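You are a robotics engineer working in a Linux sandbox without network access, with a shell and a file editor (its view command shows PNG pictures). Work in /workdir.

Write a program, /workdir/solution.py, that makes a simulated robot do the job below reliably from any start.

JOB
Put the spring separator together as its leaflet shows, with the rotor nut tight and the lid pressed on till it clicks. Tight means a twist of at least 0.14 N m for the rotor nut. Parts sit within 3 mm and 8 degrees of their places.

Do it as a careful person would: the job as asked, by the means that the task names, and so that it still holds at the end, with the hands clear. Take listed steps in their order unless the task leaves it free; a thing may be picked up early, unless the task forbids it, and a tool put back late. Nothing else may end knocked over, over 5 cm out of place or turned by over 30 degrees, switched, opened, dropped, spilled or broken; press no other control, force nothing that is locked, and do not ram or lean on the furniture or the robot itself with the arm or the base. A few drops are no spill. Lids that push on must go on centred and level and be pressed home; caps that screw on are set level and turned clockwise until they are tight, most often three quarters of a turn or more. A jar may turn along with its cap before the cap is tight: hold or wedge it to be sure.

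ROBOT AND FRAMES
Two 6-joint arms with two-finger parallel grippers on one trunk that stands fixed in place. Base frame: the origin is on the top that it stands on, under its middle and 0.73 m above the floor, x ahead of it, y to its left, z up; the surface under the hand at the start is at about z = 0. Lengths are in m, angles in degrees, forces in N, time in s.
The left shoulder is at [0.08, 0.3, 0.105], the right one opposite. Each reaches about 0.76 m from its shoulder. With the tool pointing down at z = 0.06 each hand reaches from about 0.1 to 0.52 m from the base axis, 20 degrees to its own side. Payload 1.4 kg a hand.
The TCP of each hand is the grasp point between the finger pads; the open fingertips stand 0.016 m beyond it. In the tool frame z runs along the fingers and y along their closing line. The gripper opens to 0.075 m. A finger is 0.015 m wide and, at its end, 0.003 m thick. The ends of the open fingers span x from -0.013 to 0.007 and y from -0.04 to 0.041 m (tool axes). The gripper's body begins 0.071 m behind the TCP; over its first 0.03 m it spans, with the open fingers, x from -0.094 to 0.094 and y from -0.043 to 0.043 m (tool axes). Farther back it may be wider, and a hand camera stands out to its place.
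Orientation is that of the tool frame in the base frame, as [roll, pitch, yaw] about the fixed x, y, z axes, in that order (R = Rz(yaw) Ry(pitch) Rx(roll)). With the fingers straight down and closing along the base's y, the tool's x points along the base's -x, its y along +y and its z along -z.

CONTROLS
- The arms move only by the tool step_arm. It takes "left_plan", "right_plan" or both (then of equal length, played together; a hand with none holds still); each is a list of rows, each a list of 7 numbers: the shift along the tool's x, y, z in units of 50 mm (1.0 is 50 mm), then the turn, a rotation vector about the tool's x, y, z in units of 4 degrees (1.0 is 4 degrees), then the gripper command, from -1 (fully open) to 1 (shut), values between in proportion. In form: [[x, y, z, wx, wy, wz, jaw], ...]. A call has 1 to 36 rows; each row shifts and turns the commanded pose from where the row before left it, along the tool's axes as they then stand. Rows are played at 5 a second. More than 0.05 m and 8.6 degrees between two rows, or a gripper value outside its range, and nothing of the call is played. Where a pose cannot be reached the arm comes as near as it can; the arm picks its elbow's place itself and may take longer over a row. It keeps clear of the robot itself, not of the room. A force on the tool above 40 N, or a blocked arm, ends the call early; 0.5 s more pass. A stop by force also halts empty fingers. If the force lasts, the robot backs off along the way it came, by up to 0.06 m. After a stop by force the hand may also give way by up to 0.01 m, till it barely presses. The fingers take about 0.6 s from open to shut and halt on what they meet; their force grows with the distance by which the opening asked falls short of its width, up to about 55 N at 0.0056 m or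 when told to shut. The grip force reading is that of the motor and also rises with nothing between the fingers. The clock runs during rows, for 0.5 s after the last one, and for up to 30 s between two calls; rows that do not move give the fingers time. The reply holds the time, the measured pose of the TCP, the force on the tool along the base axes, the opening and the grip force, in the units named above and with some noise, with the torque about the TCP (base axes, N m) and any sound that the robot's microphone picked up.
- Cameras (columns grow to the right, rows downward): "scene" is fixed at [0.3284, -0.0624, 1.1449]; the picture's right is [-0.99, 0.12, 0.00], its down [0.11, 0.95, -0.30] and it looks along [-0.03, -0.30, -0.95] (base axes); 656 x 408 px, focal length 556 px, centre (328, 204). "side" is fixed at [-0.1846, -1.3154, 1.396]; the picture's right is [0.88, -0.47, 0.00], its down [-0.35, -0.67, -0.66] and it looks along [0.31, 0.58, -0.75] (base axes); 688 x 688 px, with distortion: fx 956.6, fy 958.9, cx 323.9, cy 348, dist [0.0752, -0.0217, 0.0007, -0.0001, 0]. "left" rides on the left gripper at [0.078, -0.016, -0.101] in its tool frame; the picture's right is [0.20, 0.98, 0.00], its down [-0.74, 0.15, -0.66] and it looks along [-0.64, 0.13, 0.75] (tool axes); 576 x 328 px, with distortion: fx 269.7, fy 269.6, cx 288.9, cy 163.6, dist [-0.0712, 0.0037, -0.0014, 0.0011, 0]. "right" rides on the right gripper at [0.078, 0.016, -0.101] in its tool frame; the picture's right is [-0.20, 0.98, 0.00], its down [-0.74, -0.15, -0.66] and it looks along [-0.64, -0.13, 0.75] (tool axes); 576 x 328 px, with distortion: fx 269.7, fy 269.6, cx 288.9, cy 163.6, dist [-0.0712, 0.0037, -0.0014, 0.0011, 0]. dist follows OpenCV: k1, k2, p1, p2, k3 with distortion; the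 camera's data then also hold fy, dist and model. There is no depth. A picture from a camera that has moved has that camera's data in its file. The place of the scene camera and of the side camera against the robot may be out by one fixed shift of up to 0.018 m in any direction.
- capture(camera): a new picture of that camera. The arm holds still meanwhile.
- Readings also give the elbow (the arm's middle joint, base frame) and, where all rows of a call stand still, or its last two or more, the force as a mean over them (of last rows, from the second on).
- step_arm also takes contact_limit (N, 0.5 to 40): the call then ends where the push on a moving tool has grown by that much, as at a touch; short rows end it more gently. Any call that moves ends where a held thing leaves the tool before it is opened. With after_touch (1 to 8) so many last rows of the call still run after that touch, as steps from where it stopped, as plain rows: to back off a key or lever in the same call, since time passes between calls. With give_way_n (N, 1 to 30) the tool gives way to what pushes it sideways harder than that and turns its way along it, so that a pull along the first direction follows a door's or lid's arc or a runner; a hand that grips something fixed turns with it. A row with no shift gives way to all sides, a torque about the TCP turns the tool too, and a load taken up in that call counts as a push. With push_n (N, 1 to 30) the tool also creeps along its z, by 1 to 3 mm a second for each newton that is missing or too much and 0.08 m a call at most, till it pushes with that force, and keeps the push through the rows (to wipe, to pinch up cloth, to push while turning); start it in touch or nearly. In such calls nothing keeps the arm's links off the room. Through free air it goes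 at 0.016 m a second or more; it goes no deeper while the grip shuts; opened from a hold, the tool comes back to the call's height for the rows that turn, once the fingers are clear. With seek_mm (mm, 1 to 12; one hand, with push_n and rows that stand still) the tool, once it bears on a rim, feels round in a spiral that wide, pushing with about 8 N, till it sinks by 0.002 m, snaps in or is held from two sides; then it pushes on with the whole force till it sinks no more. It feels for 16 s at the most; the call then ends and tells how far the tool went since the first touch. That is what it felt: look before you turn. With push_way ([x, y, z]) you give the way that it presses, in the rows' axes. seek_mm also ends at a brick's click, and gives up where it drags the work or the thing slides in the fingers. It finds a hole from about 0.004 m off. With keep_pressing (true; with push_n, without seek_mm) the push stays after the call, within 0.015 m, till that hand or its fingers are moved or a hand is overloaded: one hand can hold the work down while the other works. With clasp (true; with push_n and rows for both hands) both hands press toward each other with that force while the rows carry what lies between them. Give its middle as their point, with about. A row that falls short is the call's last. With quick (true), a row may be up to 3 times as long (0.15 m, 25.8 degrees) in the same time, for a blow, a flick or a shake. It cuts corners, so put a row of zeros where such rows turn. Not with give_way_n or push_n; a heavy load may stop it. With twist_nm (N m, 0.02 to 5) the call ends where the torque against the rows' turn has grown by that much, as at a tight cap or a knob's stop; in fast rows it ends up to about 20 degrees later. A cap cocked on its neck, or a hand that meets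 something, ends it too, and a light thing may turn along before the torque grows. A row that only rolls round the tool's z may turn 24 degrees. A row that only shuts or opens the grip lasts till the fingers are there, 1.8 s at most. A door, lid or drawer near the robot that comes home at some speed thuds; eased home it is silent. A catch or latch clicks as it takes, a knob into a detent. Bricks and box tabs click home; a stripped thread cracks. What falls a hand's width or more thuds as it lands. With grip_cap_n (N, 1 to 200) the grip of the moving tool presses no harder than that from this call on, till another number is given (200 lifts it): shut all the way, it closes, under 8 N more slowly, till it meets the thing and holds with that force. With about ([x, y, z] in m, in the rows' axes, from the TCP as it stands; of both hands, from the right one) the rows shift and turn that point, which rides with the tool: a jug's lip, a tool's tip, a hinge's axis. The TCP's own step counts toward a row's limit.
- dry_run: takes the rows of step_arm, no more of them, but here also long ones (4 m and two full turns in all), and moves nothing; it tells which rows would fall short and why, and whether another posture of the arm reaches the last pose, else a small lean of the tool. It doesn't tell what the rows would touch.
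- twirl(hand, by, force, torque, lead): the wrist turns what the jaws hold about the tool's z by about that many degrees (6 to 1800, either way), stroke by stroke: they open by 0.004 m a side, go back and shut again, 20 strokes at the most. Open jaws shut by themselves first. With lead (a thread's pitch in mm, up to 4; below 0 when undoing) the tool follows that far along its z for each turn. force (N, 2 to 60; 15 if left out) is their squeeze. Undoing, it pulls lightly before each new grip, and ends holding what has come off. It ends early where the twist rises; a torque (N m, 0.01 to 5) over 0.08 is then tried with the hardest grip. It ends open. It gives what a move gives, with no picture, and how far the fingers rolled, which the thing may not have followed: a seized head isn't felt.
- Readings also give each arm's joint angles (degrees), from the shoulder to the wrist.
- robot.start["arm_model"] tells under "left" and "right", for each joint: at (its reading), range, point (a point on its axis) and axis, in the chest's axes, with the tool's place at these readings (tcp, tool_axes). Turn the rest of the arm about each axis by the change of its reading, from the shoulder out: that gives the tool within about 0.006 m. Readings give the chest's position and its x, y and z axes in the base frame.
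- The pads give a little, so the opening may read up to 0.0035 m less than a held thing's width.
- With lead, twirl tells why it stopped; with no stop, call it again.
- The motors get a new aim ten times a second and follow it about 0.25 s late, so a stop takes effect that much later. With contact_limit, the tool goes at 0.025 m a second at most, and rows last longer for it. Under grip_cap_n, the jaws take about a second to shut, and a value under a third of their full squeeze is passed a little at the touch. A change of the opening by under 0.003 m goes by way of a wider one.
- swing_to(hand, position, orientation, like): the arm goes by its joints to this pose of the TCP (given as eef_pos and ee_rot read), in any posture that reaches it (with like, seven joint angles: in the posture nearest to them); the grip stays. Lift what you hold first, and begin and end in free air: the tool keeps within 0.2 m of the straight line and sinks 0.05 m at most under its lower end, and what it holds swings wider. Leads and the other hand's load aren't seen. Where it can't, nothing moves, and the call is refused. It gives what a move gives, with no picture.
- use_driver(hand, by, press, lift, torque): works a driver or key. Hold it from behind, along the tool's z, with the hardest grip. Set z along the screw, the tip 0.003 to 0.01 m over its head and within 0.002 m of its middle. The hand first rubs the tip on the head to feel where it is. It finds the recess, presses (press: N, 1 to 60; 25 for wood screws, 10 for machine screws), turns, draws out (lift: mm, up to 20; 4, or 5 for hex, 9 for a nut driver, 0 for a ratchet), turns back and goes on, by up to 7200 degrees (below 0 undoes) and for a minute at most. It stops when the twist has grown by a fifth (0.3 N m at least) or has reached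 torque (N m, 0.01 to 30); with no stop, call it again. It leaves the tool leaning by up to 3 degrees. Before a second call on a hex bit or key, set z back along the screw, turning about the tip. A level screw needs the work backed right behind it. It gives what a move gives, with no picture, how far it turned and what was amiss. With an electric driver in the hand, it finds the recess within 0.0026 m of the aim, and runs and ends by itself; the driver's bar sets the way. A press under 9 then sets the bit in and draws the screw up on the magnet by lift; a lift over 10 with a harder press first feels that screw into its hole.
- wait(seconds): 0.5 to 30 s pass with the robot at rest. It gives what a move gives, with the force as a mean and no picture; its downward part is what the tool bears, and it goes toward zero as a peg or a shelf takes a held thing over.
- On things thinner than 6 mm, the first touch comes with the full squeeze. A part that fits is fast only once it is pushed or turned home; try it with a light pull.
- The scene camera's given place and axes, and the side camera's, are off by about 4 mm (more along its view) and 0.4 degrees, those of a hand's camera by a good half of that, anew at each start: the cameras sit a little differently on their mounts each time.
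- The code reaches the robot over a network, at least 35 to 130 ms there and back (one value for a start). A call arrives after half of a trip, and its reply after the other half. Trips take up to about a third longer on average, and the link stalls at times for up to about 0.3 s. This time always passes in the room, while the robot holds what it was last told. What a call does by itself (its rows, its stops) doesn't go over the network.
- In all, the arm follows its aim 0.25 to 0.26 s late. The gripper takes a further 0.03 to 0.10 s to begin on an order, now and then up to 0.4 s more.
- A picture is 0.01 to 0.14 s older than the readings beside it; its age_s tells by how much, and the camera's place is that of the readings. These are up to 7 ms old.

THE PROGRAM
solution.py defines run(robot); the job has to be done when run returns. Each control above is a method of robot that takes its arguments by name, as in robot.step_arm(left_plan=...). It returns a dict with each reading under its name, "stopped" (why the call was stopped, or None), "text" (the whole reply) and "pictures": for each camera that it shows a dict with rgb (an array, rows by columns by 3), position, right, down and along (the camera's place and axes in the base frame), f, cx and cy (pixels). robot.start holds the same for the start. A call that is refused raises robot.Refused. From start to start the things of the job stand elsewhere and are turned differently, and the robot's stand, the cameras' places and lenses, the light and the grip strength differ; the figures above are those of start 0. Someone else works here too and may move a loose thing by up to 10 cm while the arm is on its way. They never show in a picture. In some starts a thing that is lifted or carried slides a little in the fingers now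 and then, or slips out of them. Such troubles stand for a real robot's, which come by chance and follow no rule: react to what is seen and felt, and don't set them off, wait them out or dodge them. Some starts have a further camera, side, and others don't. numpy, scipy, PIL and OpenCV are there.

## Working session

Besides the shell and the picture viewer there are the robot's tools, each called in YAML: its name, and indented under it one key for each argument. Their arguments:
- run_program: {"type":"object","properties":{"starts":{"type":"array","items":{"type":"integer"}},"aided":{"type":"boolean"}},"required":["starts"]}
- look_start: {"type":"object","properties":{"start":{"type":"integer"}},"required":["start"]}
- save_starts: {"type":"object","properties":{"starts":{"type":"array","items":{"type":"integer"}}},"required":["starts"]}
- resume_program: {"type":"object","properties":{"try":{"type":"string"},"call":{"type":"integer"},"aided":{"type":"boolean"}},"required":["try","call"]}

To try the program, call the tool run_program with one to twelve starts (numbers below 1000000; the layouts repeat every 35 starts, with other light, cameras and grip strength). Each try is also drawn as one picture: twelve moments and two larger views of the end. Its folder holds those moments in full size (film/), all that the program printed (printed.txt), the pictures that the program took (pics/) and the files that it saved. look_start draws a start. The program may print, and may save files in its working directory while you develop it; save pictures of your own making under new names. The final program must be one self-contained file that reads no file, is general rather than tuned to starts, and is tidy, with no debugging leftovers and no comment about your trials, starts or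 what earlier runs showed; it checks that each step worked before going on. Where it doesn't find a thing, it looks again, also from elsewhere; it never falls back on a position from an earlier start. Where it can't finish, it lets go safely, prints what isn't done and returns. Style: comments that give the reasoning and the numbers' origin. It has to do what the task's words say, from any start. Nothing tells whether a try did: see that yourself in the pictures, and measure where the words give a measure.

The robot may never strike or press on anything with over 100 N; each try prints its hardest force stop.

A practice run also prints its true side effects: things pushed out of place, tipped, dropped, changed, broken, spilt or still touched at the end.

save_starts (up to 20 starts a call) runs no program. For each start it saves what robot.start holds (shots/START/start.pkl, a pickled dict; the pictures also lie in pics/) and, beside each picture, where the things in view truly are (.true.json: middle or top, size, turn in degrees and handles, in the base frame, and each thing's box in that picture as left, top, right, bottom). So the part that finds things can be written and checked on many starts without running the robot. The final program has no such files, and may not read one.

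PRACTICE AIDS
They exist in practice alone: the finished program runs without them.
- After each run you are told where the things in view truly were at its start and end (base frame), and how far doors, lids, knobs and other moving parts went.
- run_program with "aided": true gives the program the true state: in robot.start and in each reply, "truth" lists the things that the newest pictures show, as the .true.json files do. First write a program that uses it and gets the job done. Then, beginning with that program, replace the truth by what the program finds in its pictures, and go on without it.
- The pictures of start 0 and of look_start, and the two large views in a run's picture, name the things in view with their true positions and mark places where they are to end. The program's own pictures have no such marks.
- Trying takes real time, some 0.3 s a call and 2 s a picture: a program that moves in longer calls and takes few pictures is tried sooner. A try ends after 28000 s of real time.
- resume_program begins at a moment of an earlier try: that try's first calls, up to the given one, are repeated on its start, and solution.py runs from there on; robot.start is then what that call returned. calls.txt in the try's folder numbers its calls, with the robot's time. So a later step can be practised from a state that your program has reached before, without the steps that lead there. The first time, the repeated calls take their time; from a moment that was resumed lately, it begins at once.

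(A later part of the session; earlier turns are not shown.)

```bash
cd /workdir; cat src/p3_view.py
```

```text
# ---------------------------------------------------------------- pictures

# Colours as log(red / green), log(blue / green) and log(green), each less the
# table's in the same picture, which takes out the camera's cast and exposure.
# Each entry holds the middle and the spread of the three.
COLOURS = {
    'blue': ((-0.72, 0.82, -0.6), (0.22, 0.16, 0.8)),
    'orange': ((0.46, -0.65, -0.25), (0.12, 0.35, 0.6)),
    'grey': ((-0.23, 0.27, 0.05), (0.035, 0.045, 0.3)),
    'steel': ((-0.20, 0.24, 0.3), (0.045, 0.055, 0.33)),
    'cream': ((-0.16, 0.135, 0.35), (0.03, 0.04, 0.3)),
    'black': ((-0.18, 0.24, -0.72), (0.055, 0.07, 0.28)),
    'paper': ((-0.20, 0.21, 0.55), (0.04, 0.05, 0.25)),
    'wood': ((0.08, -0.12, -0.15), (0.025, 0.05, 0.4)),
}
FAR = 3000.0  # beyond everything on the table


class View:
    """One picture, taken by `rig` at `joints`. A `pose` is in the camera's frame, a `place` in the base frame."""

    def __init__(self, picture, rig, joints):
        self.rig, self.joints = rig, joints
        self.rgb = picture['rgb'].astype(np.float32)
        self.size = np.array(self.rgb.shape[1::-1])
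        self.focal = np.array([picture['f'], picture.get('fy', picture['f'])])
        self.centre = np.array([picture['cx'], picture['cy']]) - 0.5  # counted from a pixel's middle
        self.lens = np.array(picture.get('dist', np.zeros(5)), float)
        self.robot_depth = np.full(self.rgb.shape[:2], FAR, np.float32)
        self.tints = {}
        self.refresh()

    def refresh(self):
        """Take up what has been learnt of the camera's errors."""
        self.pose = self.rig.camera(self.joints, self.rig.errors)
        self.from_base = inverse(self.pose)

    def project(self, points):
        depth = np.where(points[..., 2] > 10, points[..., 2], np.nan)
        x, y = points[..., 0] / depth, points[..., 1] / depth
        k1, k2, p1, p2, k3 = self.lens
        r = x * x + y * y
        gain = np.where(r < 3, 1 + r * (k1 + r * (k2 + r * k3)), np.nan)  # the lens model folds back far out
        return np.stack([x * gain + 2 * p1 * x * y + p2 * (r + 2 * x * x),
                         y * gain + 2 * p2 * x * y + p1 * (r + 2 * y * y)], -1) * self.focal + self.centre

    def rays(self, pixels):
        flat = ((np.asarray(pixels, float) - self.centre) / self.focal).reshape(-1, 1, 2)
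        flat = cv2.undistortPoints(flat, np.eye(3), self.lens).reshape(-1, 2)
        return unit(np.c_[flat, np.ones(len(flat))])

    def shows(self, points):
        """Which points lie in the picture and not behind the robot."""
        pixels = np.nan_to_num(self.project(points), nan=-1)
        inside = ((pixels > 3) & (pixels < self.size - 4)).all(-1)
        u, v = np.round(pixels * inside[:, None]).astype(int).T
        return inside & (length(points) < self.robot_depth[v, u])

    def cover_balls(self, centres, radii):
        pixels, far = self.project(centres), length(centres)
        for i in np.argsort(-far):
            if far[i] > 2 * radii[i] and np.isfinite(pixels[i]).all():
                size = radii[i] * self.focal[0] / centres[i, 2]
                cv2.circle(self.robot_depth, tuple(pixels[i].astype(int)), int(size) + 1, float(far[i]), -1)

    def cover_block(self, corners, margin):
        pixels = self.project(corners)
        outline = cv2.convexHull(pixels[np.isfinite(pixels).all(1)].astype(np.int32))
        cv2.fillConvexPoly(self.robot_depth, outline, 0)
        cv2.polylines(self.robot_depth, [outline], True, 0, 2 * margin)

    @cached_property
    def sharp(self):
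        """Log brightness, so that an edge counts the same in shade and in sun; 20 keeps the grain of black down."""
        return np.log(cv2.GaussianBlur(self.rgb, (0, 0), 0.6) + 20)

    @cached_property
    def hues(self):
        red, green, blue = np.moveaxis(np.log(cv2.GaussianBlur(self.rgb, (0, 0), 0.9) + 8), -1, 0)
        hues = np.dstack([red - green, blue - green, green])
        spots = apply(self.from_base, TABLE_GRID)
        u, v = np.round(self.project(spots[self.shows(spots)])).astype(int).T
        found = hues[v, u]
        brown = found[(found[:, 0] - found[:, 1] > 0.3) & (np.abs(found[:, 0] - 0.25) < 0.2)]
        return hues - (np.median(brown, 0) if len(brown) > 10 else (0.25, -0.33, 4.7))

    def tint(self, colour):
        """From 0 to 1, how well each pixel has this colour."""
        if colour not in self.tints:
            middle, spread = np.float32(COLOURS[colour])
            off = (((self.hues - middle) / spread) ** 2).sum(-1)
            self.tints[colour] = np.float32((self.robot_depth == FAR) / (1 + (off / 6) ** 3))
        return self.tints[colour]

    @cached_property
    def ridges(self):
        """From 0 to 1, how clearly an edge crosses each pixel, for eight directions of its normal."""
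        image = cv2.GaussianBlur(self.sharp, (0, 0), 0.7)
        gx, gy = cv2.Sobel(image, -1, 1, 0) / 8, cv2.Sobel(image, -1, 0, 1) / 8
        slopes = np.float32([length(gx * np.cos(a) + gy * np.sin(a)) for a in np.arange(8) * np.pi / 8])
        clear = np.maximum(slopes - np.roll(slopes, 4, 0), 0)
        return clear / (clear + 0.04)

    def outline(self, shape, pose, others):
        """The edge points to be seen: on the shape, in the picture, their normals there, and their share of all."""
        eye = inverse(pose)[:3, 3]
        points, tangents = shape.edges(eye)
        # Points closer than two pixels would only repeat each other.
        stride = max(1, round(2 * length(eye - shape.middle) / (shape.pitch * self.focal[0])))
        points, tangents = points[::stride], tangents[::stride]
        keep = np.flatnonzero(~shape.hides(eye, points))
        whole = max(len(keep), 1)
        keep = keep[self.shows(apply(pose, points[keep]))]
        keep = keep[~hidden_by(others, apply(pose, points[keep]))]
        pixels = self.project(apply(pose, points[keep]))
        along = unit(self.project(apply(pose, points[keep] + 0.1 * tangents[keep])) - pixels)
        return points[keep], pixels, np.c_[-along[:, 1], along[:, 0]], len(keep) / whole

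    def slopes(self, pose, points, twists):
        """How the points' pixels move with each twist."""
        return 100 * (self.project(apply(pose @ motion(0.01 * twists), points)) - self.project(apply(pose, points)))

    def sweep(self, thing, pose, others, ways):
        """Slide the model to and fro by two twists; gives the best score (0 to 1) and the pose that has it."""
        points, pixels, normals, share = self.outline(thing.shape, pose, others)
        if len(points) < 12:
            return 0.0, pose
        some = slice(None, None, 1 + len(points) // 150)
        points, pixels, normals = points[some], pixels[some], normals[some]
        slopes = np.nan_to_num(self.slopes(pose, points, ways))
        first, second = (np.linspace(-1, 1, 2 * int(np.clip(length(slope).mean() / 2, 3, 30)) + 1)  # 2 px steps
                         for slope in slopes)
        moves = first[:, None, None, None] * slopes[0] + second[:, None, None] * slopes[1]

        def sample(maps, layer, at):
            u, v = np.moveaxis((moves + at + 0.5).astype(np.int32), -1, 0)
            return maps[layer, np.clip(v, 0, self.size[1] - 1), np.clip(u, 0, self.size[0] - 1)]

        # The thing's colour should be on the model beside each edge, and not off it.
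        back, sides = inverse(pose), (pixels + 2 * normals, pixels - 2 * normals)
        on = thing.shape.hides(back[:3, 3], apply(back, FAR * self.rays(np.vstack(sides))))
        tints = np.concatenate([sample(self.tint(thing.colour)[None], 0, side) for side in sides], -1)
        colour = tints @ np.where(on, 1 / max(on.sum(), 1), -0.7 / max((~on).sum(), 1))
        way = np.round(np.arctan2(normals[:, 1], normals[:, 0]) * 8 / np.pi).astype(int) % 8
        score = 0.65 * sample(self.ridges, way, pixels).mean(-1) + 0.35 * colour
        i, j = np.unravel_index(score.argmax(), score.shape)
        return float(score.max()) * min(1, 0.6 + share), pose @ motion(first[i] * ways[0] + second[j] * ways[1])

    def find_on_table(self, thing, seed, lies, others, reach, swing):
        """The best score and place within `reach` of the seed and a turn of `swing`, in ever finer rounds."""
        place, period = shift(seed) @ lies, thing.period if abs(lies[2, 2]) > 0.99 else 360
        size = thing.shape.radius * self.focal[0] / length(self.pose[:3, 3] - place[:3, 3])
        step = np.clip(300 / size, 2, 15)  # moves the model's rim by five pixels
        near = 4 * thing.shape.radius / size
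        for reach, swing, step in ((reach, swing, 3 * step), (max(reach / 3, near), swing, step),
                                   (near, 0.7 * step, step / 3)):
            count = int(min(swing, period / 2) / step + 0.5)
            pivot = shift((place @ inverse(lies))[:3, 3])
            turned = pivot @ turn(Z, step * np.arange(-count, count + 1)) @ inverse(pivot) @ place
            score, pose = best_of(self.sweep(thing, self.from_base @ T, others, np.c_[reach * T[:2, :3], np.zeros((2, 3))])
                                  for T in turned)
            place = self.pose @ pose
        return score, place

    def find_near(self, thing, pose, others, doubt):
        """The best fit within three standard deviations; `doubt` is the pose's covariance in the thing's frame."""
        points, _, normals, _ = self.outline(thing.shape, pose, others)
        if len(points) < 12:
            return None
        # Search along the ways of being wrong that move the edges most.
        root = np.linalg.cholesky(doubt)
        moves = np.nan_to_num((self.slopes(pose, points, root.T) * normals).sum(-1))
        ways, sizes, _ = np.linalg.svd(moves, full_matrices=False)
        ways, pixels = 3 * (root @ ways).T, 3 * sizes / np.sqrt(len(points))
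        for share, pair, outer in ((1, [0, 1], 2), (0.4, [0, 1], 3), (0.4, [2, 3], 4), (0.15, [0, 1], 5)):
            count = int(min(share * pixels[outer] / 2.5, 5))
            score, pose = best_of(self.sweep(thing, pose @ motion(share * t * ways[outer]), others, share * ways[pair])
                                  for t in np.arange(-count, count + 1) / max(count, 1))
            if pixels[0] < 8:
                break
        return self.align(thing, pose, others, doubt, score)

    def blobs(self, thing, others):
        """Places on the table with much of the thing's colour, the best first."""
        xs, ys = (np.arange(TABLE_GRID[0, i], TABLE_GRID[-1, i], 4) for i in (0, 1))
        height = apply(thing.rests[0], thing.shape.middle[None])[0, 2]
        spots = np.stack(np.meshgrid(xs, ys, height, indexing='ij'), -1).reshape(-1, 3)
        points = apply(self.from_base, spots)
        clear = np.flatnonzero(self.shows(points))
        clear = clear[~hidden_by(others, points[clear])]
        u, v = np.round(self.project(points[clear])).astype(int).T
        plan = np.zeros((len(xs), len(ys)), np.float32)
        plan.flat[clear] = self.tint(thing.colour)[v, u]
        size = thing.shape.radius / 4
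        plan = cv2.GaussianBlur(plan, (0, 0), 0.4 * size) - 0.7 * cv2.GaussianBlur(plan, (0, 0), size)
        window = np.ones((2 * int(0.7 * size) + 1,) * 2)
        peaks = np.flatnonzero((plan == cv2.dilate(plan, window)) & (plan > 0.08))
        return spots[peaks[np.argsort(-plan.flat[peaks])]] * [1, 1, 0]

    def nearest_edges(self, pixels, normals, width):
        """How far along each normal the likeliest edge lies, and how strong it is."""
        t = np.arange(-np.ceil(2.5 * width) - 1, np.ceil(2.5 * width) + 1.01, 0.5)
        profile = 0
        for aside in (-1, 0, 1):
            grid = np.float32((pixels + aside * normals[:, ::-1] * [-1, 1])[:, None] + t[:, None] * normals[:, None])
            profile = profile + cv2.remap(self.sharp, grid, None, cv2.INTER_LINEAR, borderMode=cv2.BORDER_REPLICATE)
        # Back from the log: an edge lies where the plain brightness is half way.
        level = np.exp(profile / 3)
        slope = length((level[:, 2:] - level[:, :-2]) / level.mean(1, keepdims=True))
        before, peak, after, t = slope[:, :-2], slope[:, 1:-1], slope[:, 2:], t[2:-2]
        merit = np.where((peak >= before) & (peak > after), np.sqrt(peak) * np.exp(-0.5 * (t / width) ** 2), 0)
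        pick = np.arange(len(pixels)), merit.argmax(1)
        found = merit[pick] > 0
        bend = np.minimum(before[pick] - 2 * peak[pick] + after[pick], -1e-9)
        return t[pick[1]] + 0.25 * found * (before[pick] - after[pick]) / bend, peak[pick] * found

    def align(self, thing, pose, others, doubt, score):
        """Pull the model onto the picture's edges, to a fraction of a pixel."""
        start, firmness = pose, inverse(doubt)
        for width in (2, 1.5, 1.2, 1, 1):
            points, pixels, normals, share = self.outline(thing.shape, pose, others)
            if len(points) < 12:
                return None
            gaps, strength = self.nearest_edges(pixels, normals, width)
            J = np.nan_to_num((self.slopes(pose, points, np.eye(6)) * normals).sum(-1).T)
            step, home = np.zeros(6), twist_of(inverse(pose) @ start)
            for _ in range(4):
                weight = np.minimum(strength / 0.12, 1) / (1 + ((gaps - J @ step) / (0.5 * width)) ** 2) / width ** 2
                H, b = J.T @ (J * weight[:, None]), J.T @ (weight * gaps)
                step = np.linalg.solve(H + firmness, b + firmness @ home)
            pose = pose @ motion(step)
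        matched = np.mean((np.abs(gaps - J @ step) < 0.7) & (strength > 0.03))
        return Fit(self, pose, H, b - H @ step, score * matched, share)


class Fit(NamedTuple):
    view: View
    pose: np.ndarray
    H: np.ndarray   # what the edges alone say: a twist x from this pose costs x'Hx - 2b'x
    b: np.ndarray
    merit: float    # right fits have 0.5 to 0.8, wrong ones seldom over 0.35
    share: float    # how much of the thing is in view


def best_of(scored):
    return max(scored, key=lambda pair: pair[0])


def hidden_by(others, points):
    """Which points (camera frame) lie behind one of the other (shape, pose) pairs."""
    hidden, ways = np.zeros(len(points), bool), unit(points)
    for shape, pose in others:
        middle = apply(pose, shape.middle[None])[0]
        near = length(np.cross(ways, middle)) < shape.radius
        if near.any():
            back = inverse(pose)
            hidden[near] |= shape.hides(back[:3, 3], apply(back, points[near]))
    return hidden


# The part of the table that the two arms can reach, every 20 mm.
TABLE_GRID = np.array([(x, y, 0.0) for x in range(0, 661, 20) for y in range(-720, 501, 20)])
```

```bash
cd /workdir; cat dev/lg.sh; for s in 4 12 2 5; do echo "== $s"; grep -nE "CKPT|ERRAND|SETBACK|tighten|seated" runs/017_start$s/log.txt | awk '!/CKPT/{print prev; print} {prev=$0}' | grep -E "CKPT|ERRAND|SETBACK|tighten|seated" | uniq | cut -c1-110 | head -40; done
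```

```text
#!/bin/bash
# lg.sh RUN START from-pattern lines
grep -v "^way\|^CKPT" /workdir/runs/$(printf %03d $1)_start$2/log.txt | sed -n "/$3/,\$p" | head -${4:-40} | sed 's/  */ /g; s/np.float64//g; s/array//g' | cut -c1-${5:-170}
== 4
23:CKPT 4
45:ERRAND right catch cup seat w 55 gap 71 down 1.00 t 42.6
71:seated catch cup [-1.23  0.23  0.49 -0.    0.36  0.14]
75:CKPT 41
76:ERRAND right rotor seat w 20 gap 36 down 0.97 t 74.9
111:seated rotor [-0.28  0.17 -0.32  0.01 -0.05  0.02]
115:CKPT 74
116:ERRAND right rotor nut seat w 24.2 gap 40.2 down 0.99 t 115.0
142:seated rotor nut [ 0.1   0.5   4.18 -0.22  0.11  0.18]
146:CKPT 100
147:tighten 248 8 -1.0
175:tightened [-0.11 -0.16  5.88  0.08 -0.22  0.  ]
184:SETBACK the rotor nut is not in its seat
185:CKPT 129
186:ERRAND right rotor nut seat w 24.2 gap 40.2 down 0.97 t 194.3
216:SETBACK the rotor nut sticks on its way in
217:CKPT 150
220:SETBACK the right arm was stopped on its way
221:CKPT 151
224:SETBACK the rotor nut slipped out
243:CKPT 158
244:ERRAND right rotor nut seat w 24.2 gap 40.2 down 0.97 t 246.8
316:SETBACK the rotor nut sticks on its way in
317:CKPT 194
320:SETBACK the rotor nut slipped out
339:CKPT 201
340:ERRAND right rotor nut seat w 24.2 gap 40.2 down 0.97 t 323.3
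387:SETBACK the rotor nut sticks on its way in
== 12
17:CKPT 2
40:ERRAND right catch cup seat w 55 gap 71 down 1.00 t 39.8
62:seated catch cup [-0.24  0.57  0.43  0.05  0.02  0.13]
66:CKPT 37
67:ERRAND right rotor seat w 20 gap 36 down 0.97 t 66.2
103:seated rotor [-0.37 -0.71 -0.25  0.03  0.37 -0.12]
107:CKPT 70
108:ERRAND right rotor nut seat w 24.2 gap 40.2 down 1.00 t 103.6
149:seated rotor nut [ 0.21  0.92  3.68  0.12 -0.1   0.29]
153:CKPT 111
154:tighten 256 24 -1.0
195:tightened [ 0.07  0.32  4.26 -0.18  0.48 -0.01]
204:SETBACK the rotor nut is not in its seat
205:CKPT 157
206:ERRAND right rotor nut seat w 24.2 gap 40.2 down 0.97 t 259.3
247:SETBACK the rotor nut sticks on its way in
248:CKPT 184
251:SETBACK the right arm was stopped on its way
252:CKPT 185
255:SETBACK the rotor nut slipped out
274:CKPT 192
275:ERRAND right rotor nut seat w 24.2 gap 40.2 down 0.97 t 317.7
328:SETBACK the rotor nut sticks on its way in
329:CKPT 218
332:SETBACK the right arm was stopped on its way
333:CKPT 219
336:SETBACK the rotor nut slipped out
== 2
16:CKPT 2
40:ERRAND right catch cup seat w 55 gap 71 down 0.99 t 41.0
65:seated catch cup [-0.08  0.3   0.11  0.05 -0.04 -0.  ]
69:CKPT 41
70:ERRAND right rotor seat w 20 gap 36 down 0.97 t 73.5
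105:seated rotor [0.59 0.07 0.09 0.24 0.29 0.02]
109:CKPT 77
110:ERRAND right rotor nut seat w 24.2 gap 40.2 down 0.97 t 113.2
166:SETBACK the rotor nut does not go in
167:CKPT 123
176:ERRAND right rotor nut seat w 24.2 gap 40.2 down 0.97 t 221.9
232:SETBACK the rotor nut does not go in
233:CKPT 183
240:ERRAND right rotor nut seat w 24.2 gap 40.2 down 0.97 t 331.8
279:seated rotor nut [-0.18  1.89  4.78  0.13  0.39  0.19]
283:CKPT 231
284:tighten 224 24 -0.9914448613738104
311:tightened [-0.54 -0.46  5.04 -0.32 -0.29  0.  ]
321:SETBACK the rotor nut is not in its seat
322:CKPT 261
323:ERRAND right rotor nut seat w 24.2 gap 40.2 down 0.93 t 457.6
372:SETBACK the rotor nut sticks on its way in
373:CKPT 294
376:SETBACK the rotor nut slipped out
395:CKPT 301
396:ERRAND right rotor nut seat w 24.2 gap 40.2 down 0.92 t 534.7
452:SETBACK the rotor nut sticks on its way in
453:CKPT 331
456:SETBACK the rotor nut slipped out
== 5
22:CKPT 4
44:ERRAND right catch cup seat w 55 gap 71 down 1.00 t 43.6
51:SETBACK the catch cup is not where it was
52:CKPT 20
53:ERRAND right catch cup seat w 55 gap 71 down 1.00 t 49.1
75:seated catch cup [ 0.08 -0.73  0.75 -0.08 -0.15  0.12]
79:CKPT 46
80:ERRAND right rotor seat w 20 gap 36 down 0.87 t 78.8
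110:seated rotor [ 0.1   0.86 -0.03  0.43 -0.08  0.15]
114:CKPT 78
115:ERRAND right rotor nut seat w 24.2 gap 40.2 down 0.99 t 120.2
165:SETBACK the rotor nut does not go in
166:CKPT 127
173:ERRAND right rotor nut seat w 24.2 gap 40.2 down 0.97 t 234.0
183:SETBACK the rotor nut slipped out
192:CKPT 148
193:ERRAND right rotor nut seat w 24.2 gap 40.2 down 0.99 t 251.4
197:CKPT 150
198:ERRAND right rotor nut seat w 24.2 gap 40.2 down 0.99 t 262.8
202:CKPT 152
203:ERRAND right rotor nut seat w 24.2 gap 40.2 down 0.99 t 270.4
207:CKPT 154
208:ERRAND right rotor nut seat w 24.2 gap 40.2 down 0.99 t 278.0
212:CKPT 156
213:ERRAND right rotor nut seat w 24.2 gap 40.2 down 0.99 t 285.8
217:CKPT 158
218:ERRAND right rotor nut seat w 24.2 gap 40.2 down 0.99 t 293.2
222:CKPT 160
223:ERRAND right rotor nut seat w 24.2 gap 40.2 down 0.99 t 299.5
227:CKPT 162
228:ERRAND right rotor nut seat w 24.2 gap 40.2 down 0.99 t 305.9
232:CKPT 164
233:ERRAND right rotor nut seat w 24.2 gap 40.2 down 0.99 t 313.2
237:CKPT 166
238:ERRAND right rotor nut seat w 24.2 gap 40.2 down 0.99 t 320.4
242:CKPT 168
243:ERRAND right rotor nut seat w 24.2 gap 40.2 down 0.99 t 328.4
247:CKPT 170
248:ERRAND right rotor nut seat w 24.2 gap 40.2 down 0.99 t 336.1
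252:CKPT 172
```

```bash
cd /workdir; ls runs/017_start4; grep -h "  load" runs/01[67]_start*/log.txt | cut -c1-120 | head -70
```

```text
calls.txt
ckpt.pkl
film
film.png
log.txt
pics
printed.txt
rec.pkl
solution.py
states.pkl
  load catch cup merit 0.80 share 0.70 moved [ 0.2  -0.31 -1.11 -0.03  0.49  0.08] open 53.1
  load catch cup merit 0.69 share 0.70 moved [-0.26 -0.04  0.44 -0.05 -0.08  0.01] open 52.8
  load catch cup merit 0.72 share 0.70 moved [ 0.01 -0.02  0.08 -0.06  0.05  0.01] open 52.8
  load catch cup merit 0.68 share 0.68 moved [ 0.1   0.05 -0.11 -0.09  0.14  0.01] open 52.8
  load rotor merit 0.54 share 0.64 moved [ 0.86 -0.41 -0.83 -0.14  0.11  0.12] open 18.8
  load rotor merit 0.65 share 0.65 moved [-0.13  0.03  0.26 -0.15 -0.48 -0.53] open 18.8
  load rotor merit 0.65 share 0.66 moved [ 0.01  0.06  0.07  0.03  0.07 -0.06] open 18.8
  load rotor merit 0.68 share 0.66 moved [ 0.06  0.05 -0.04 -0.06  0.24 -0.02] open 18.8
  load rotor merit 0.66 share 0.63 moved [-0.08 -0.05 -0.04  0.24 -0.59  0.13] open 18.8
  load rotor nut merit 0.64 share 0.45 moved [ 0.53 -0.38  1.03 -0.22 -0.09  0.2 ] open 23.5
  load rotor nut merit 0.61 share 0.45 moved [ 0.04 -0.01  0.01 -0.11  0.25  0.02] open 23.5
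  load rotor nut merit 0.62 share 0.45 moved [-0.42 -0.01  0.62 -0.11 -0.42  0.02] open 23.5
  load rotor nut merit 0.54 share 0.46 moved [ 0.41 -0.01 -0.77 -0.02 -0.71  0.01] open 23.5
  load rotor nut merit 0.48 share 0.46 moved [ 0.28 -0.05 -0.95 -0.18 -0.85  0.03] open 23.5
  load rotor nut merit 0.49 share 0.44 moved [ 0.3  -0.   -1.93 -0.36 -0.78  0.03] open 23.5
  load rotor nut merit 0.51 share 0.44 moved [-0.21 -0.04 -2.37 -0.39 -0.84  0.01] open 23.8
  load rotor nut merit 0.51 share 0.43 moved [ 0.06  0.1  -3.01 -0.22 -0.27 -0.  ] open 23.5
  load rotor nut merit 0.55 share 0.41 moved [-0.22 -0.04 -2.02 -0.32 -0.47  0.02] open 23.2
  load rotor nut merit 0.50 share 0.41 moved [ 0.04  0.03 -2.3  -0.22  0.14  0.01] open 23.5
  load rotor nut merit 0.54 share 0.41 moved [-0.04 -0.06 -3.2  -0.11 -0.35  0.02] open 23.2
  load catch cup merit 0.76 share 0.70 moved [-0.15 -0.4  -0.16 -0.13  0.21  0.16] open 52.9
  load catch cup merit 0.71 share 0.70 moved [-0.04 -0.04  0.11  0.04  0.    0.02] open 52.9
  load catch cup merit 0.72 share 0.70 moved [-0.01  0.02  0.01 -0.04  0.05 -0.01] open 52.9
  load catch cup merit 0.68 share 0.67 moved [ 0.36  0.07 -0.53  0.02  0.45 -0.03] open 52.9
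  load rotor merit 0.40 share 0.75 moved [ 0.65 -0.32 -0.84  1.49  0.47  2.2 ] open 18.9
  load rotor merit 0.49 share 0.74 moved [-0.17  0.06  0.29  2.02 -0.01  3.74] open 18.9
  load rotor merit 0.68 share 0.72 moved [-0.06  0.1   0.33  0.77 -0.03  1.2 ] open 18.9
  load rotor merit 0.70 share 0.72 moved [ 0.06 -0.04 -0.01 -0.07  0.08  0.12] open 18.9
  load rotor merit 0.69 share 0.69 moved [-0.08 -0.01  0.02  0.15 -0.27  0.08] open 18.9
  load rotor nut merit 0.63 share 0.23 moved [ 0.05 -0.21 -0.21 -0.75  0.79  0.2 ] open 23.7
  load rotor nut merit 0.61 share 0.44 moved [-0.09  0.02  0.08  0.06 -0.39 -0.02] open 23.7
  load rotor nut merit 0.63 share 0.45 moved [-0.82 -0.31  1.27 -0.06 -0.36  0.17] open 23.7
  load rotor nut merit 0.65 share 0.46 moved [ 0.18 -0.08 -0.26  0.02  0.11  0.05] open 23.7
  load rotor nut merit 0.68 share 0.43 moved [-2.31 -0.03 -0.14  0.08 -0.35  0.  ] open 23.3
  load rotor nut merit 0.69 share 0.44 moved [-0.49  0.11 -0.07 -0.28  0.04 -0.07] open 23.7
  load rotor nut merit 0.70 share 0.44 moved [ 0.1   0.01 -0.45 -0.03  0.75 -0.01] open 24.1
  load rotor nut merit 0.67 share 0.43 moved [-1.38 -0.09 -1.03 -0.31  0.21  0.14] open 23.3
  load rotor nut merit 0.71 share 0.43 moved [-1.12 -0.09 -1.19 -0.12  0.08  0.12] open 23.7
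  load rotor nut merit 0.69 share 0.42 moved [-1.6  -0.1  -1.06 -0.17 -0.22  0.16] open 23.7
  load rotor nut merit 0.69 share 0.40 moved [-1.54  0.06 -1.62 -0.09  0.06 -0.1 ] open 23.3
  load rotor nut merit 0.68 share 0.42 moved [-1.73 -0.04 -1.71 -0.38  0.03  0.12] open 23.7
  load rotor nut merit 0.45 share 0.35 moved [-6.76  0.49 -4.78  0.48  0.54 -1.29] open 21.5
  load drum merit 0.56 share 0.30 moved [-1.66 -0.51  0.12 -0.51  0.27 -0.18] open 23.7
  load drum merit 0.56 share 0.31 moved [-0.47 -0.17  0.65 -0.77  0.49  0.52] open 23.7
  load drum merit 0.52 share 0.31 moved [ 0.28 -0.05 -0.31 -0.18  0.02  0.28] open 23.7
  load drum merit 0.48 share 0.26 moved [ 0.27  0.16 -0.17  0.37  0.09 -0.32] open 23.7
  load chute gate merit 0.50 share 0.72 moved [-2.68  0.03  1.34  0.19 -0.75 -0.04] open 35.9
  load chute gate merit 0.49 share 0.66 moved [-0.04 -0.33 -0.53 -0.87  2.28 -1.15] open 35.9
  load chute gate merit 0.66 share 0.46 moved [-0.16 -0.27 -0.78  0.43  1.18  0.46] open 20.7
  load chute gate merit 0.69 share 0.46 moved [-0.39 -0.17  0.25  0.17 -0.15  0.17] open 20.7
  load chute gate merit 0.64 share 0.45 moved [-0.2  -0.03  0.08 -0.22 -0.03 -0.22] open 20.7
  load chute gate merit 0.57 share 0.31 moved [ 0.57  0.03 -1.35  0.07 -2.41  0.59] open 20.7
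  load chute gate merit 0.62 share 0.22 moved [-0.81  0.14  1.88  0.28  2.24 -0.38] open 20.7
  load lid merit 0.77 share 0.73 moved [-0.84 -0.42 -1.54  0.52  0.02 -0.02] open 31.1
  load lid merit 0.72 share 0.73 moved [ 0.02  0.02  0.04 -0.01 -0.04 -0.01] open 31.1
  load lid merit 0.68 share 0.73 moved [ 0.01  0.02 -0.06  0.03 -0.02 -0.02] open 31.1
  load lid merit 0.69 share 0.73 moved [-0.01  0.   -0.02 -0.03 -0.2   0.01] open 31.1
  load lid merit 0.70 share 0.73 moved [-0.02 -0.    0.03 -0.05 -0.16  0.02] open 31.1
  load lid merit 0.71 share 0.73 moved [ 0.02  0.   -0.01 -0.09 -0.06  0.03] open 31.1
  load catch cup merit 0.74 share 0.67 moved [-1.23  0.92 -0.47 -0.31  0.06 -0.33] open 52.8
  load catch cup merit 0.74 share 0.68 moved [-1.06  0.04 -0.1   0.5   0.11  0.  ] open 52.8
  load catch cup merit 0.75 share 0.67 moved [ 0.09  0.08 -0.05 -0.31  0.06 -0.06] open 52.8
  load rotor merit 0.57 share 0.63 moved [ 0.24  1.13 -1.96 -0.08  0.47  0.58] open 18.7
  load rotor merit 0.62 share 0.63 moved [-0.18  0.09  0.2  -0.   -0.14 -0.11] open 18.7
  load rotor merit 0.60 share 0.63 moved [ 0.11 -0.05 -0.13 -0.04  0.07  0.03] open 18.7
  load rotor merit 0.63 share 0.63 moved [-0.02  0.02  0.07  0.15  0.01  0.15] open 18.7
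  load rotor nut merit 0.63 share 0.27 moved [-1.38  0.72  0.37  0.95  0.66 -0.29] open 23.8
  load rotor nut merit 0.61 share 0.47 moved [-0.7  -0.17  1.07 -0.57 -0.13  0.11] open 23.8
  load rotor nut merit 0.65 share 0.47 moved [ 0.27  0.16 -0.47 -0.1  -0.62 -0.12] open 23.8
  load rotor nut merit 0.64 share 0.46 moved [-0.22 -0.09  0.38 -0.17 -0.24  0.07] open 23.8
```

```bash
cd /workdir; cat dev/sub.py; cat dev/build.sh; cat dev/mock.py; cat dev/exp4.py; grep -h "twist\|REPLY" runs/017_start12/log.txt | head -30 | sed 's/  */ /g' | cut -c1-220
```

```text
def sub(path, a, b):
    path='/workdir/src/'+path
    s=open(path).read(); assert s.count(a)==1, (path,s.count(a),a); open(path,'w').write(s.replace(a,b))
def cut(path, a, z, b):
    path='/workdir/src/'+path
    s=open(path).read(); assert s.count(a)==1,(path,s.count(a),a); i=s.index(a); j=s.index(z,i) if z else len(s); open(path,'w').write(s[:i]+b+s[j:])
#!/bin/bash
cd /workdir; cat src/p[0-9]*.py $1 > dev/sol.py; cp dev/sol.py solution.py
# kinematic mock: tests control flow and planner, with true places instead of vision
from util import *
import sol,types,traceback
class Refused(Exception): pass
class Mock:
    Refused=Refused
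    def __init__(s,i):
        s.start=pickle.load(open(f'/workdir/shots/{i}/start.pkl','rb')); s.t=0; s.n=0; s.width=0
        s.state=dict(s.start); s.pose={k:frame(Rotation.from_euler('xyz',s.start[k+'_ee_rot'],degrees=True).as_matrix().T,s.start[k+'_eef_pos']) for k in('left','right')}
    def step_arm(s,left_plan=None,right_plan=None,**o):
        k,rows=('left',left_plan) if left_plan else ('right',right_plan); s.n+=1
        for r in rows:
            r=np.array(r); assert length(r[:3])<=1 and length(r[3:6])<=2.15,r
            s.pose[k]=s.pose[k]@motion(r[:6]*[50,50,50,4,4,4])
        s.t+=0.2*len(rows)+0.6
        s.state.update({k+'_eef_pos':s.pose[k][:3,3]/1000,k+'_ee_rot':Rotation.from_matrix(s.pose[k][:3,:3]).as_euler('xyz',degrees=True),k+'_opening':max((1-r[6])/2*75,s.width if r[6]>.99 else 0)/1000,'t':round(s.t),'stopped':None})
        return {k:v for k,v in s.state.items() if k in('t','stopped') or k.startswith(('left_','right_'))}
class Fits(dict):
    def get(s,k): return True
    def __missing__(s,k): return True
def go(i,verbose=False):
    sol.LOG.clear(); r=Mock(i); f=Fitter(r); w=f.world; T=true_things(i)
    for t in [w.base,w.rest]+w.parts: t.spot=Spot(true_place(T,t.name),STANDING); t.spot.seen_by=set(w.arms)
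    for t,p in zip(w.leaflets,true_leaflets(T)): t.spot=Spot(p,STANDING)
    def look(rig,picture=None,search=False):
        for t in w.things: t.spot.seen_by.add(rig)
        return types.SimpleNamespace(fits=Fits())
    w.look=look; w.follow_load=lambda v:True
    g=f.grasp
    def grasp(arm,part,hold): r.width=hold.grasp.width-1; g(arm,part,hold)
    f.grasp=grasp; count=[0]; st=sol.Insertion.stroke
    def stroke(s,yaws): st(s,yaws); count[0]+=yaws[0]-yaws[-1]; s.arm.play(s.joints(2)); return count[0]>2000
    sol.Insertion.stroke=stroke; t0=time.time()
    try:
        for a in w.arms[::-1]: f.park(a)
        sol.main(r,f)
    except Exception: print(traceback.format_exc()[-900:])
    sol.Insertion.stroke=st
    print(i,'calls',r.n,'t',r.t//1,'cpu %.0f'%(time.time()-t0),'|',' '.join(l.split()[2][:3]+l.split()[3][:3]+('L' if ' left ' in l else '')+('' if ' seat ' in l else '>') for l in sol.LOG if l.startswith('ERRAND')),'|',[l for l in sol.LOG if l.startswith('tighten ')],flush=True)
    if verbose: print('\n'.join(l[:200] for l in sol.LOG))
if __name__=='__main__':
    for i in sys.argv[1:]: go(int(i.rstrip('v')),i.endswith('v'))
RESUME = ('/workdir/runs/017_start5', 78)
def main(robot, f):
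    w = f.world; arm, part, hold, stop = f.planner.next_move(w.nut)
    f.grasp(arm, part, hold); f.lift(arm)
    hold = f.bring(arm, part.place, part.over); job = Insertion(w, arm, hold.turned)
    job.hover(28); job.hover(17); job.look(); checkpoint(f)
    global VERBOSE
    def spiral(radius, rounds, n, spin=0, spins=1, tilt=0):
        t = np.linspace(0, 1, n + 1)[1:]; a = 2 * np.pi * rounds * t; s = np.minimum(1.2 * t, 6 - 6 * t); e = np.minimum(1, np.minimum(6 * t, 6 - 6 * t))
        return np.c_[radius * s * np.cos(a), radius * s * np.sin(a), 0 * a, tilt * e * np.cos(1.6 * a), tilt * e * np.sin(1.6 * a), spin * np.sin(2 * np.pi * spins * t)]
    def seek():
        way = (arm.pose[:3, :3].T @ -Z).tolist()
        arm.play([arm.aim] * 2, free=False, push_n=3, seek_mm=3, push_way=way); arm.aim = arm.joints
        log('SEEK', arm.reply['text'][:300].replace('\n', ' '))
    methods = dict(
        seek=seek,
        low=lambda: arm.play(job.joints(job.height - 1.2, spiral(4, 5, 36)), free=False),
        spin=lambda: arm.play(job.joints(job.height - 2, spiral(2, 4, 36, 22, 2)), free=False),
        wobble=lambda: arm.play(job.joints(job.height - 2.5, spiral(2, 3, 36, 0, 0, 3)), free=False),
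        big=lambda: arm.play(job.joints(job.height - 3, spiral(8, 5, 36)), free=False))
    for lap in range(5):
        for name, method in methods.items():
            VERBOSE = False
            job.hover(14)
            for height in (12, 11.5, 11.5):
                if job.hover(height) < 0.6: break
            arm.play(job.joints(6, job.rub(0)), free=False); o = job.offset; t = arm.reply['t']
            VERBOSE = True
            if job.height < 7.8:
                log('TRIAL peck IN', o[:3]); continue
            method(); o2 = job.offset
            arm.play(job.joints(5, job.rub(0)), free=False)
            log('TRIAL peck out', o[:3], name, 'IN' if job.height < 7.8 else 'out', o2[:3], job.offset[:3], '%.0fs' % (arm.reply['t'] - t))
        job.hover(17); job.look()
 twist -80 [ 0.21 0.92 3.68 0.12 -0.1 0.29] F [2.8 1.5 2. ] M [ 0.05 -0.31 0.06] lag [-0.1 -0.54 -0.4 0.02 0.56 -0.41] open 23.8
REPLY stopped in row 30 (right hand): the torque grew by the amount asked; the commanded pose is now the measured one {'stopped in row 30 (right hand)': 'the torque grew by the amount asked; the commanded pose is now the
 twist 24 [-0.49 -1.23 0.02 -0.5 0.31 15.98] F [-2. -2.1 0.8] M [ 0.18 -0.06 -0.08] lag [0. 0. 0. 0. 0. 0.] open 23.5
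 twist 39 [-0.39 -0.79 -0.21 -0.23 0.15 0.1 ] F [1.3 1.4 4.1] M [-0.07 0.14 0.03] lag [-0.02 -0.51 -0.45 0.19 -0.76 -0.11] open 23.5
 twist 38 [-0.08 -0.58 -0.13 -0.2 0.23 0.4 ] F [1.6 1.5 3.2] M [ 0.02 -0.05 0.06] lag [-0.11 -0.46 -0.58 0.22 -0.82 -0.5 ] open 23.5
 twist 36 [ 0.28 -0.49 -0.16 -0.06 0.19 0.4 ] F [1.5 1.5 3.2] M [-0.17 0.11 0.07] lag [-0.14 -0.59 -0.39 0.02 -0.78 -0.53] open 23.5
 twist 34 [-0.05 -0.6 -0.18 -0.21 0.15 0.3 ] F [1. 1.9 2.3] M [-0.05 0. 0.05] lag [-0.08 -0.47 -0.56 0.21 -0.75 -0.36] open 23.5
 twist 32 [-0.53 -0.69 -0.16 -0.05 0.19 0.2 ] F [0.2 1.1 2.5] M [0.01 0.08 0.05] lag [-0. -0.67 -0.31 -0.03 -0.78 -0.19] open 23.5
 twist 30 [-0.58 -1.1 -0.17 -0.18 0.04 0.4 ] F [1.5 0.2 3.1] M [ 0.17 -0.06 0. ] lag [ 0.08 -0.56 -0.47 0.17 -0.66 -0.31] open 23.5
 twist 27 [-0.64 -1.08 -0.12 -0.2 -0.02 0.2 ] F [2.2 0.6 2.3] M [ 0.21 -0.13 -0.02] lag [ 0.12 -0.55 -0.51 0.22 -0.6 -0.07] open 23.5
 twist 24 [-0.64 -1.07 -0.18 -0.11 0.03 0.3 ] F [1.4 0. 3.3] M [ 0.16 -0.12 -0.01] lag [ 0.11 -0.62 -0.39 0.06 -0.62 -0.18] open 23.3
REPLY stopped in row 9 (right hand): the torque grew by the amount asked; the commanded pose is now the measured one {'stopped in row 9 (right hand)': 'the torque grew by the amount asked; the commanded pose is now the m
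 twist 24 [ 0.21 -0.29 2.55 -0.2 -0.07 -175.12] F [3.5 6.2 4.1] M [-0.18 -0.16 -0.08] lag [0. 0. 0. 0. 0. 0.] open 23.5
 twist 208 [-0.12 0.89 1.86 0.23 -0.22 0.7 ] F [-3.6 -5.7 0.1] M [-0.08 0.14 0.06] lag [-0.07 -0.78 -0.01 -0. 0.22 -0.78] open 23.5
 twist 207 [-0.31 0.69 1.97 0.11 -0.22 0.9 ] F [-0.4 -1.3 2.2] M [-0.06 -0.05 0.06] lag [-0.07 -0.89 -0.02 0.03 0.27 -0.97] open 23.5
 twist 206 [-0.58 0.57 1.98 -0.03 -0.1 0.7 ] F [ 0.1 -0.3 2.9] M [-0.02 0.08 0.06] lag [-0.03 -0.96 0.1 -0.12 0.45 -0.74] open 23.5
 twist 205 [-0.55 0.6 1.99 -0.07 -0.08 1. ] F [-0.8 -0.1 1.9] M [-0.04 0.02 0.09] lag [ 0.01 -1.03 0.21 -0.18 0.48 -1. ] open 23.5
 twist 203 [-0.53 0.5 1.99 -0.21 -0.17 1.4 ] F [-0.6 -0.3 2.1] M [-0.11 0.06 0.08] lag [ 0.03 -1.24 0.5 -0.41 0.47 -1.37] open 23.5
 twist 202 [-0.37 0.66 1.91 -0.17 -0.05 0.9 ] F [-1.1 -1.9 1.1] M [0.03 0.16 0.09] lag [ 0.08 -1.08 0.31 -0.29 0.56 -0.82] open 23.5
 twist 200 [-0.3 0.51 1.93 -0.24 -0.03 1.1 ] F [-1.1 -1.6 1.9] M [ 0.02 -0.01 0.09] lag [ 0.13 -1.11 0.34 -0.32 0.61 -0.98] open 23.5
 twist 198 [-0.71 0.38 1.86 -0.12 -0.11 0.6 ] F [-2.4 -2.4 2.2] M [ 0. -0.06 0.04] lag [-0.02 -1.02 0.21 -0.24 0.48 -0.63] open 23.5
 twist 195 [-0.62 0.44 1.79 -0.23 0.12 0.6 ] F [-2. -1. 1.1] M [ 0.09 -0.14 0.08] lag [ 0.13 -0.96 0.17 -0.19 0.72 -0.48] open 23.5
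 twist 192 [-0.52 0.36 1.6 -0.34 -0.17 1. ] F [-1.2 -1.7 1.7] M [-0.06 0. 0.04] lag [ 0.1 -1.26 0.6 -0.56 0.57 -0.9 ] open 23.5
 twist 188 [-0.46 0.37 1.66 -0.2 0.05 0.71] F [-1.8 -1.1 1.8] M [-0.12 -0.07 0.06] lag [ 0.13 -0.93 0.09 -0.13 0.63 -0.58] open 23.5
 twist 182 [-0.66 0.01 1.6 -0.29 0.06 0.8 ] F [-5.5 -4.8 1. ] M [-0.03 -0.12 0. ] lag [ 0.13 -0.96 0.18 -0.21 0.68 -0.67] open 23.5
 twist 175 [-0.52 -0.1 1.64 -0.24 0.03 0.91] F [-1.2 -1. 1.6] M [-0.11 -0.22 0.04] lag [ 0.13 -0.89 0.05 -0.11 0.62 -0.77] open 23.5
REPLY stopped in row 1 (right hand): the force on the tool passed its limit at 40 N (the readings are from after the stop); the commanded pose is now the measured one {'stops so far': '1, the hardest at 40 N', 'stopped i
REPLY None {'stops so far': '1, the hardest at 40 N'} open 24.0
REPLY None {'stops so far': '1, the hardest at 40 N'} open 24.0
REPLY None {'stops so far': '1, the hardest at 40 N'} open 23.8
```

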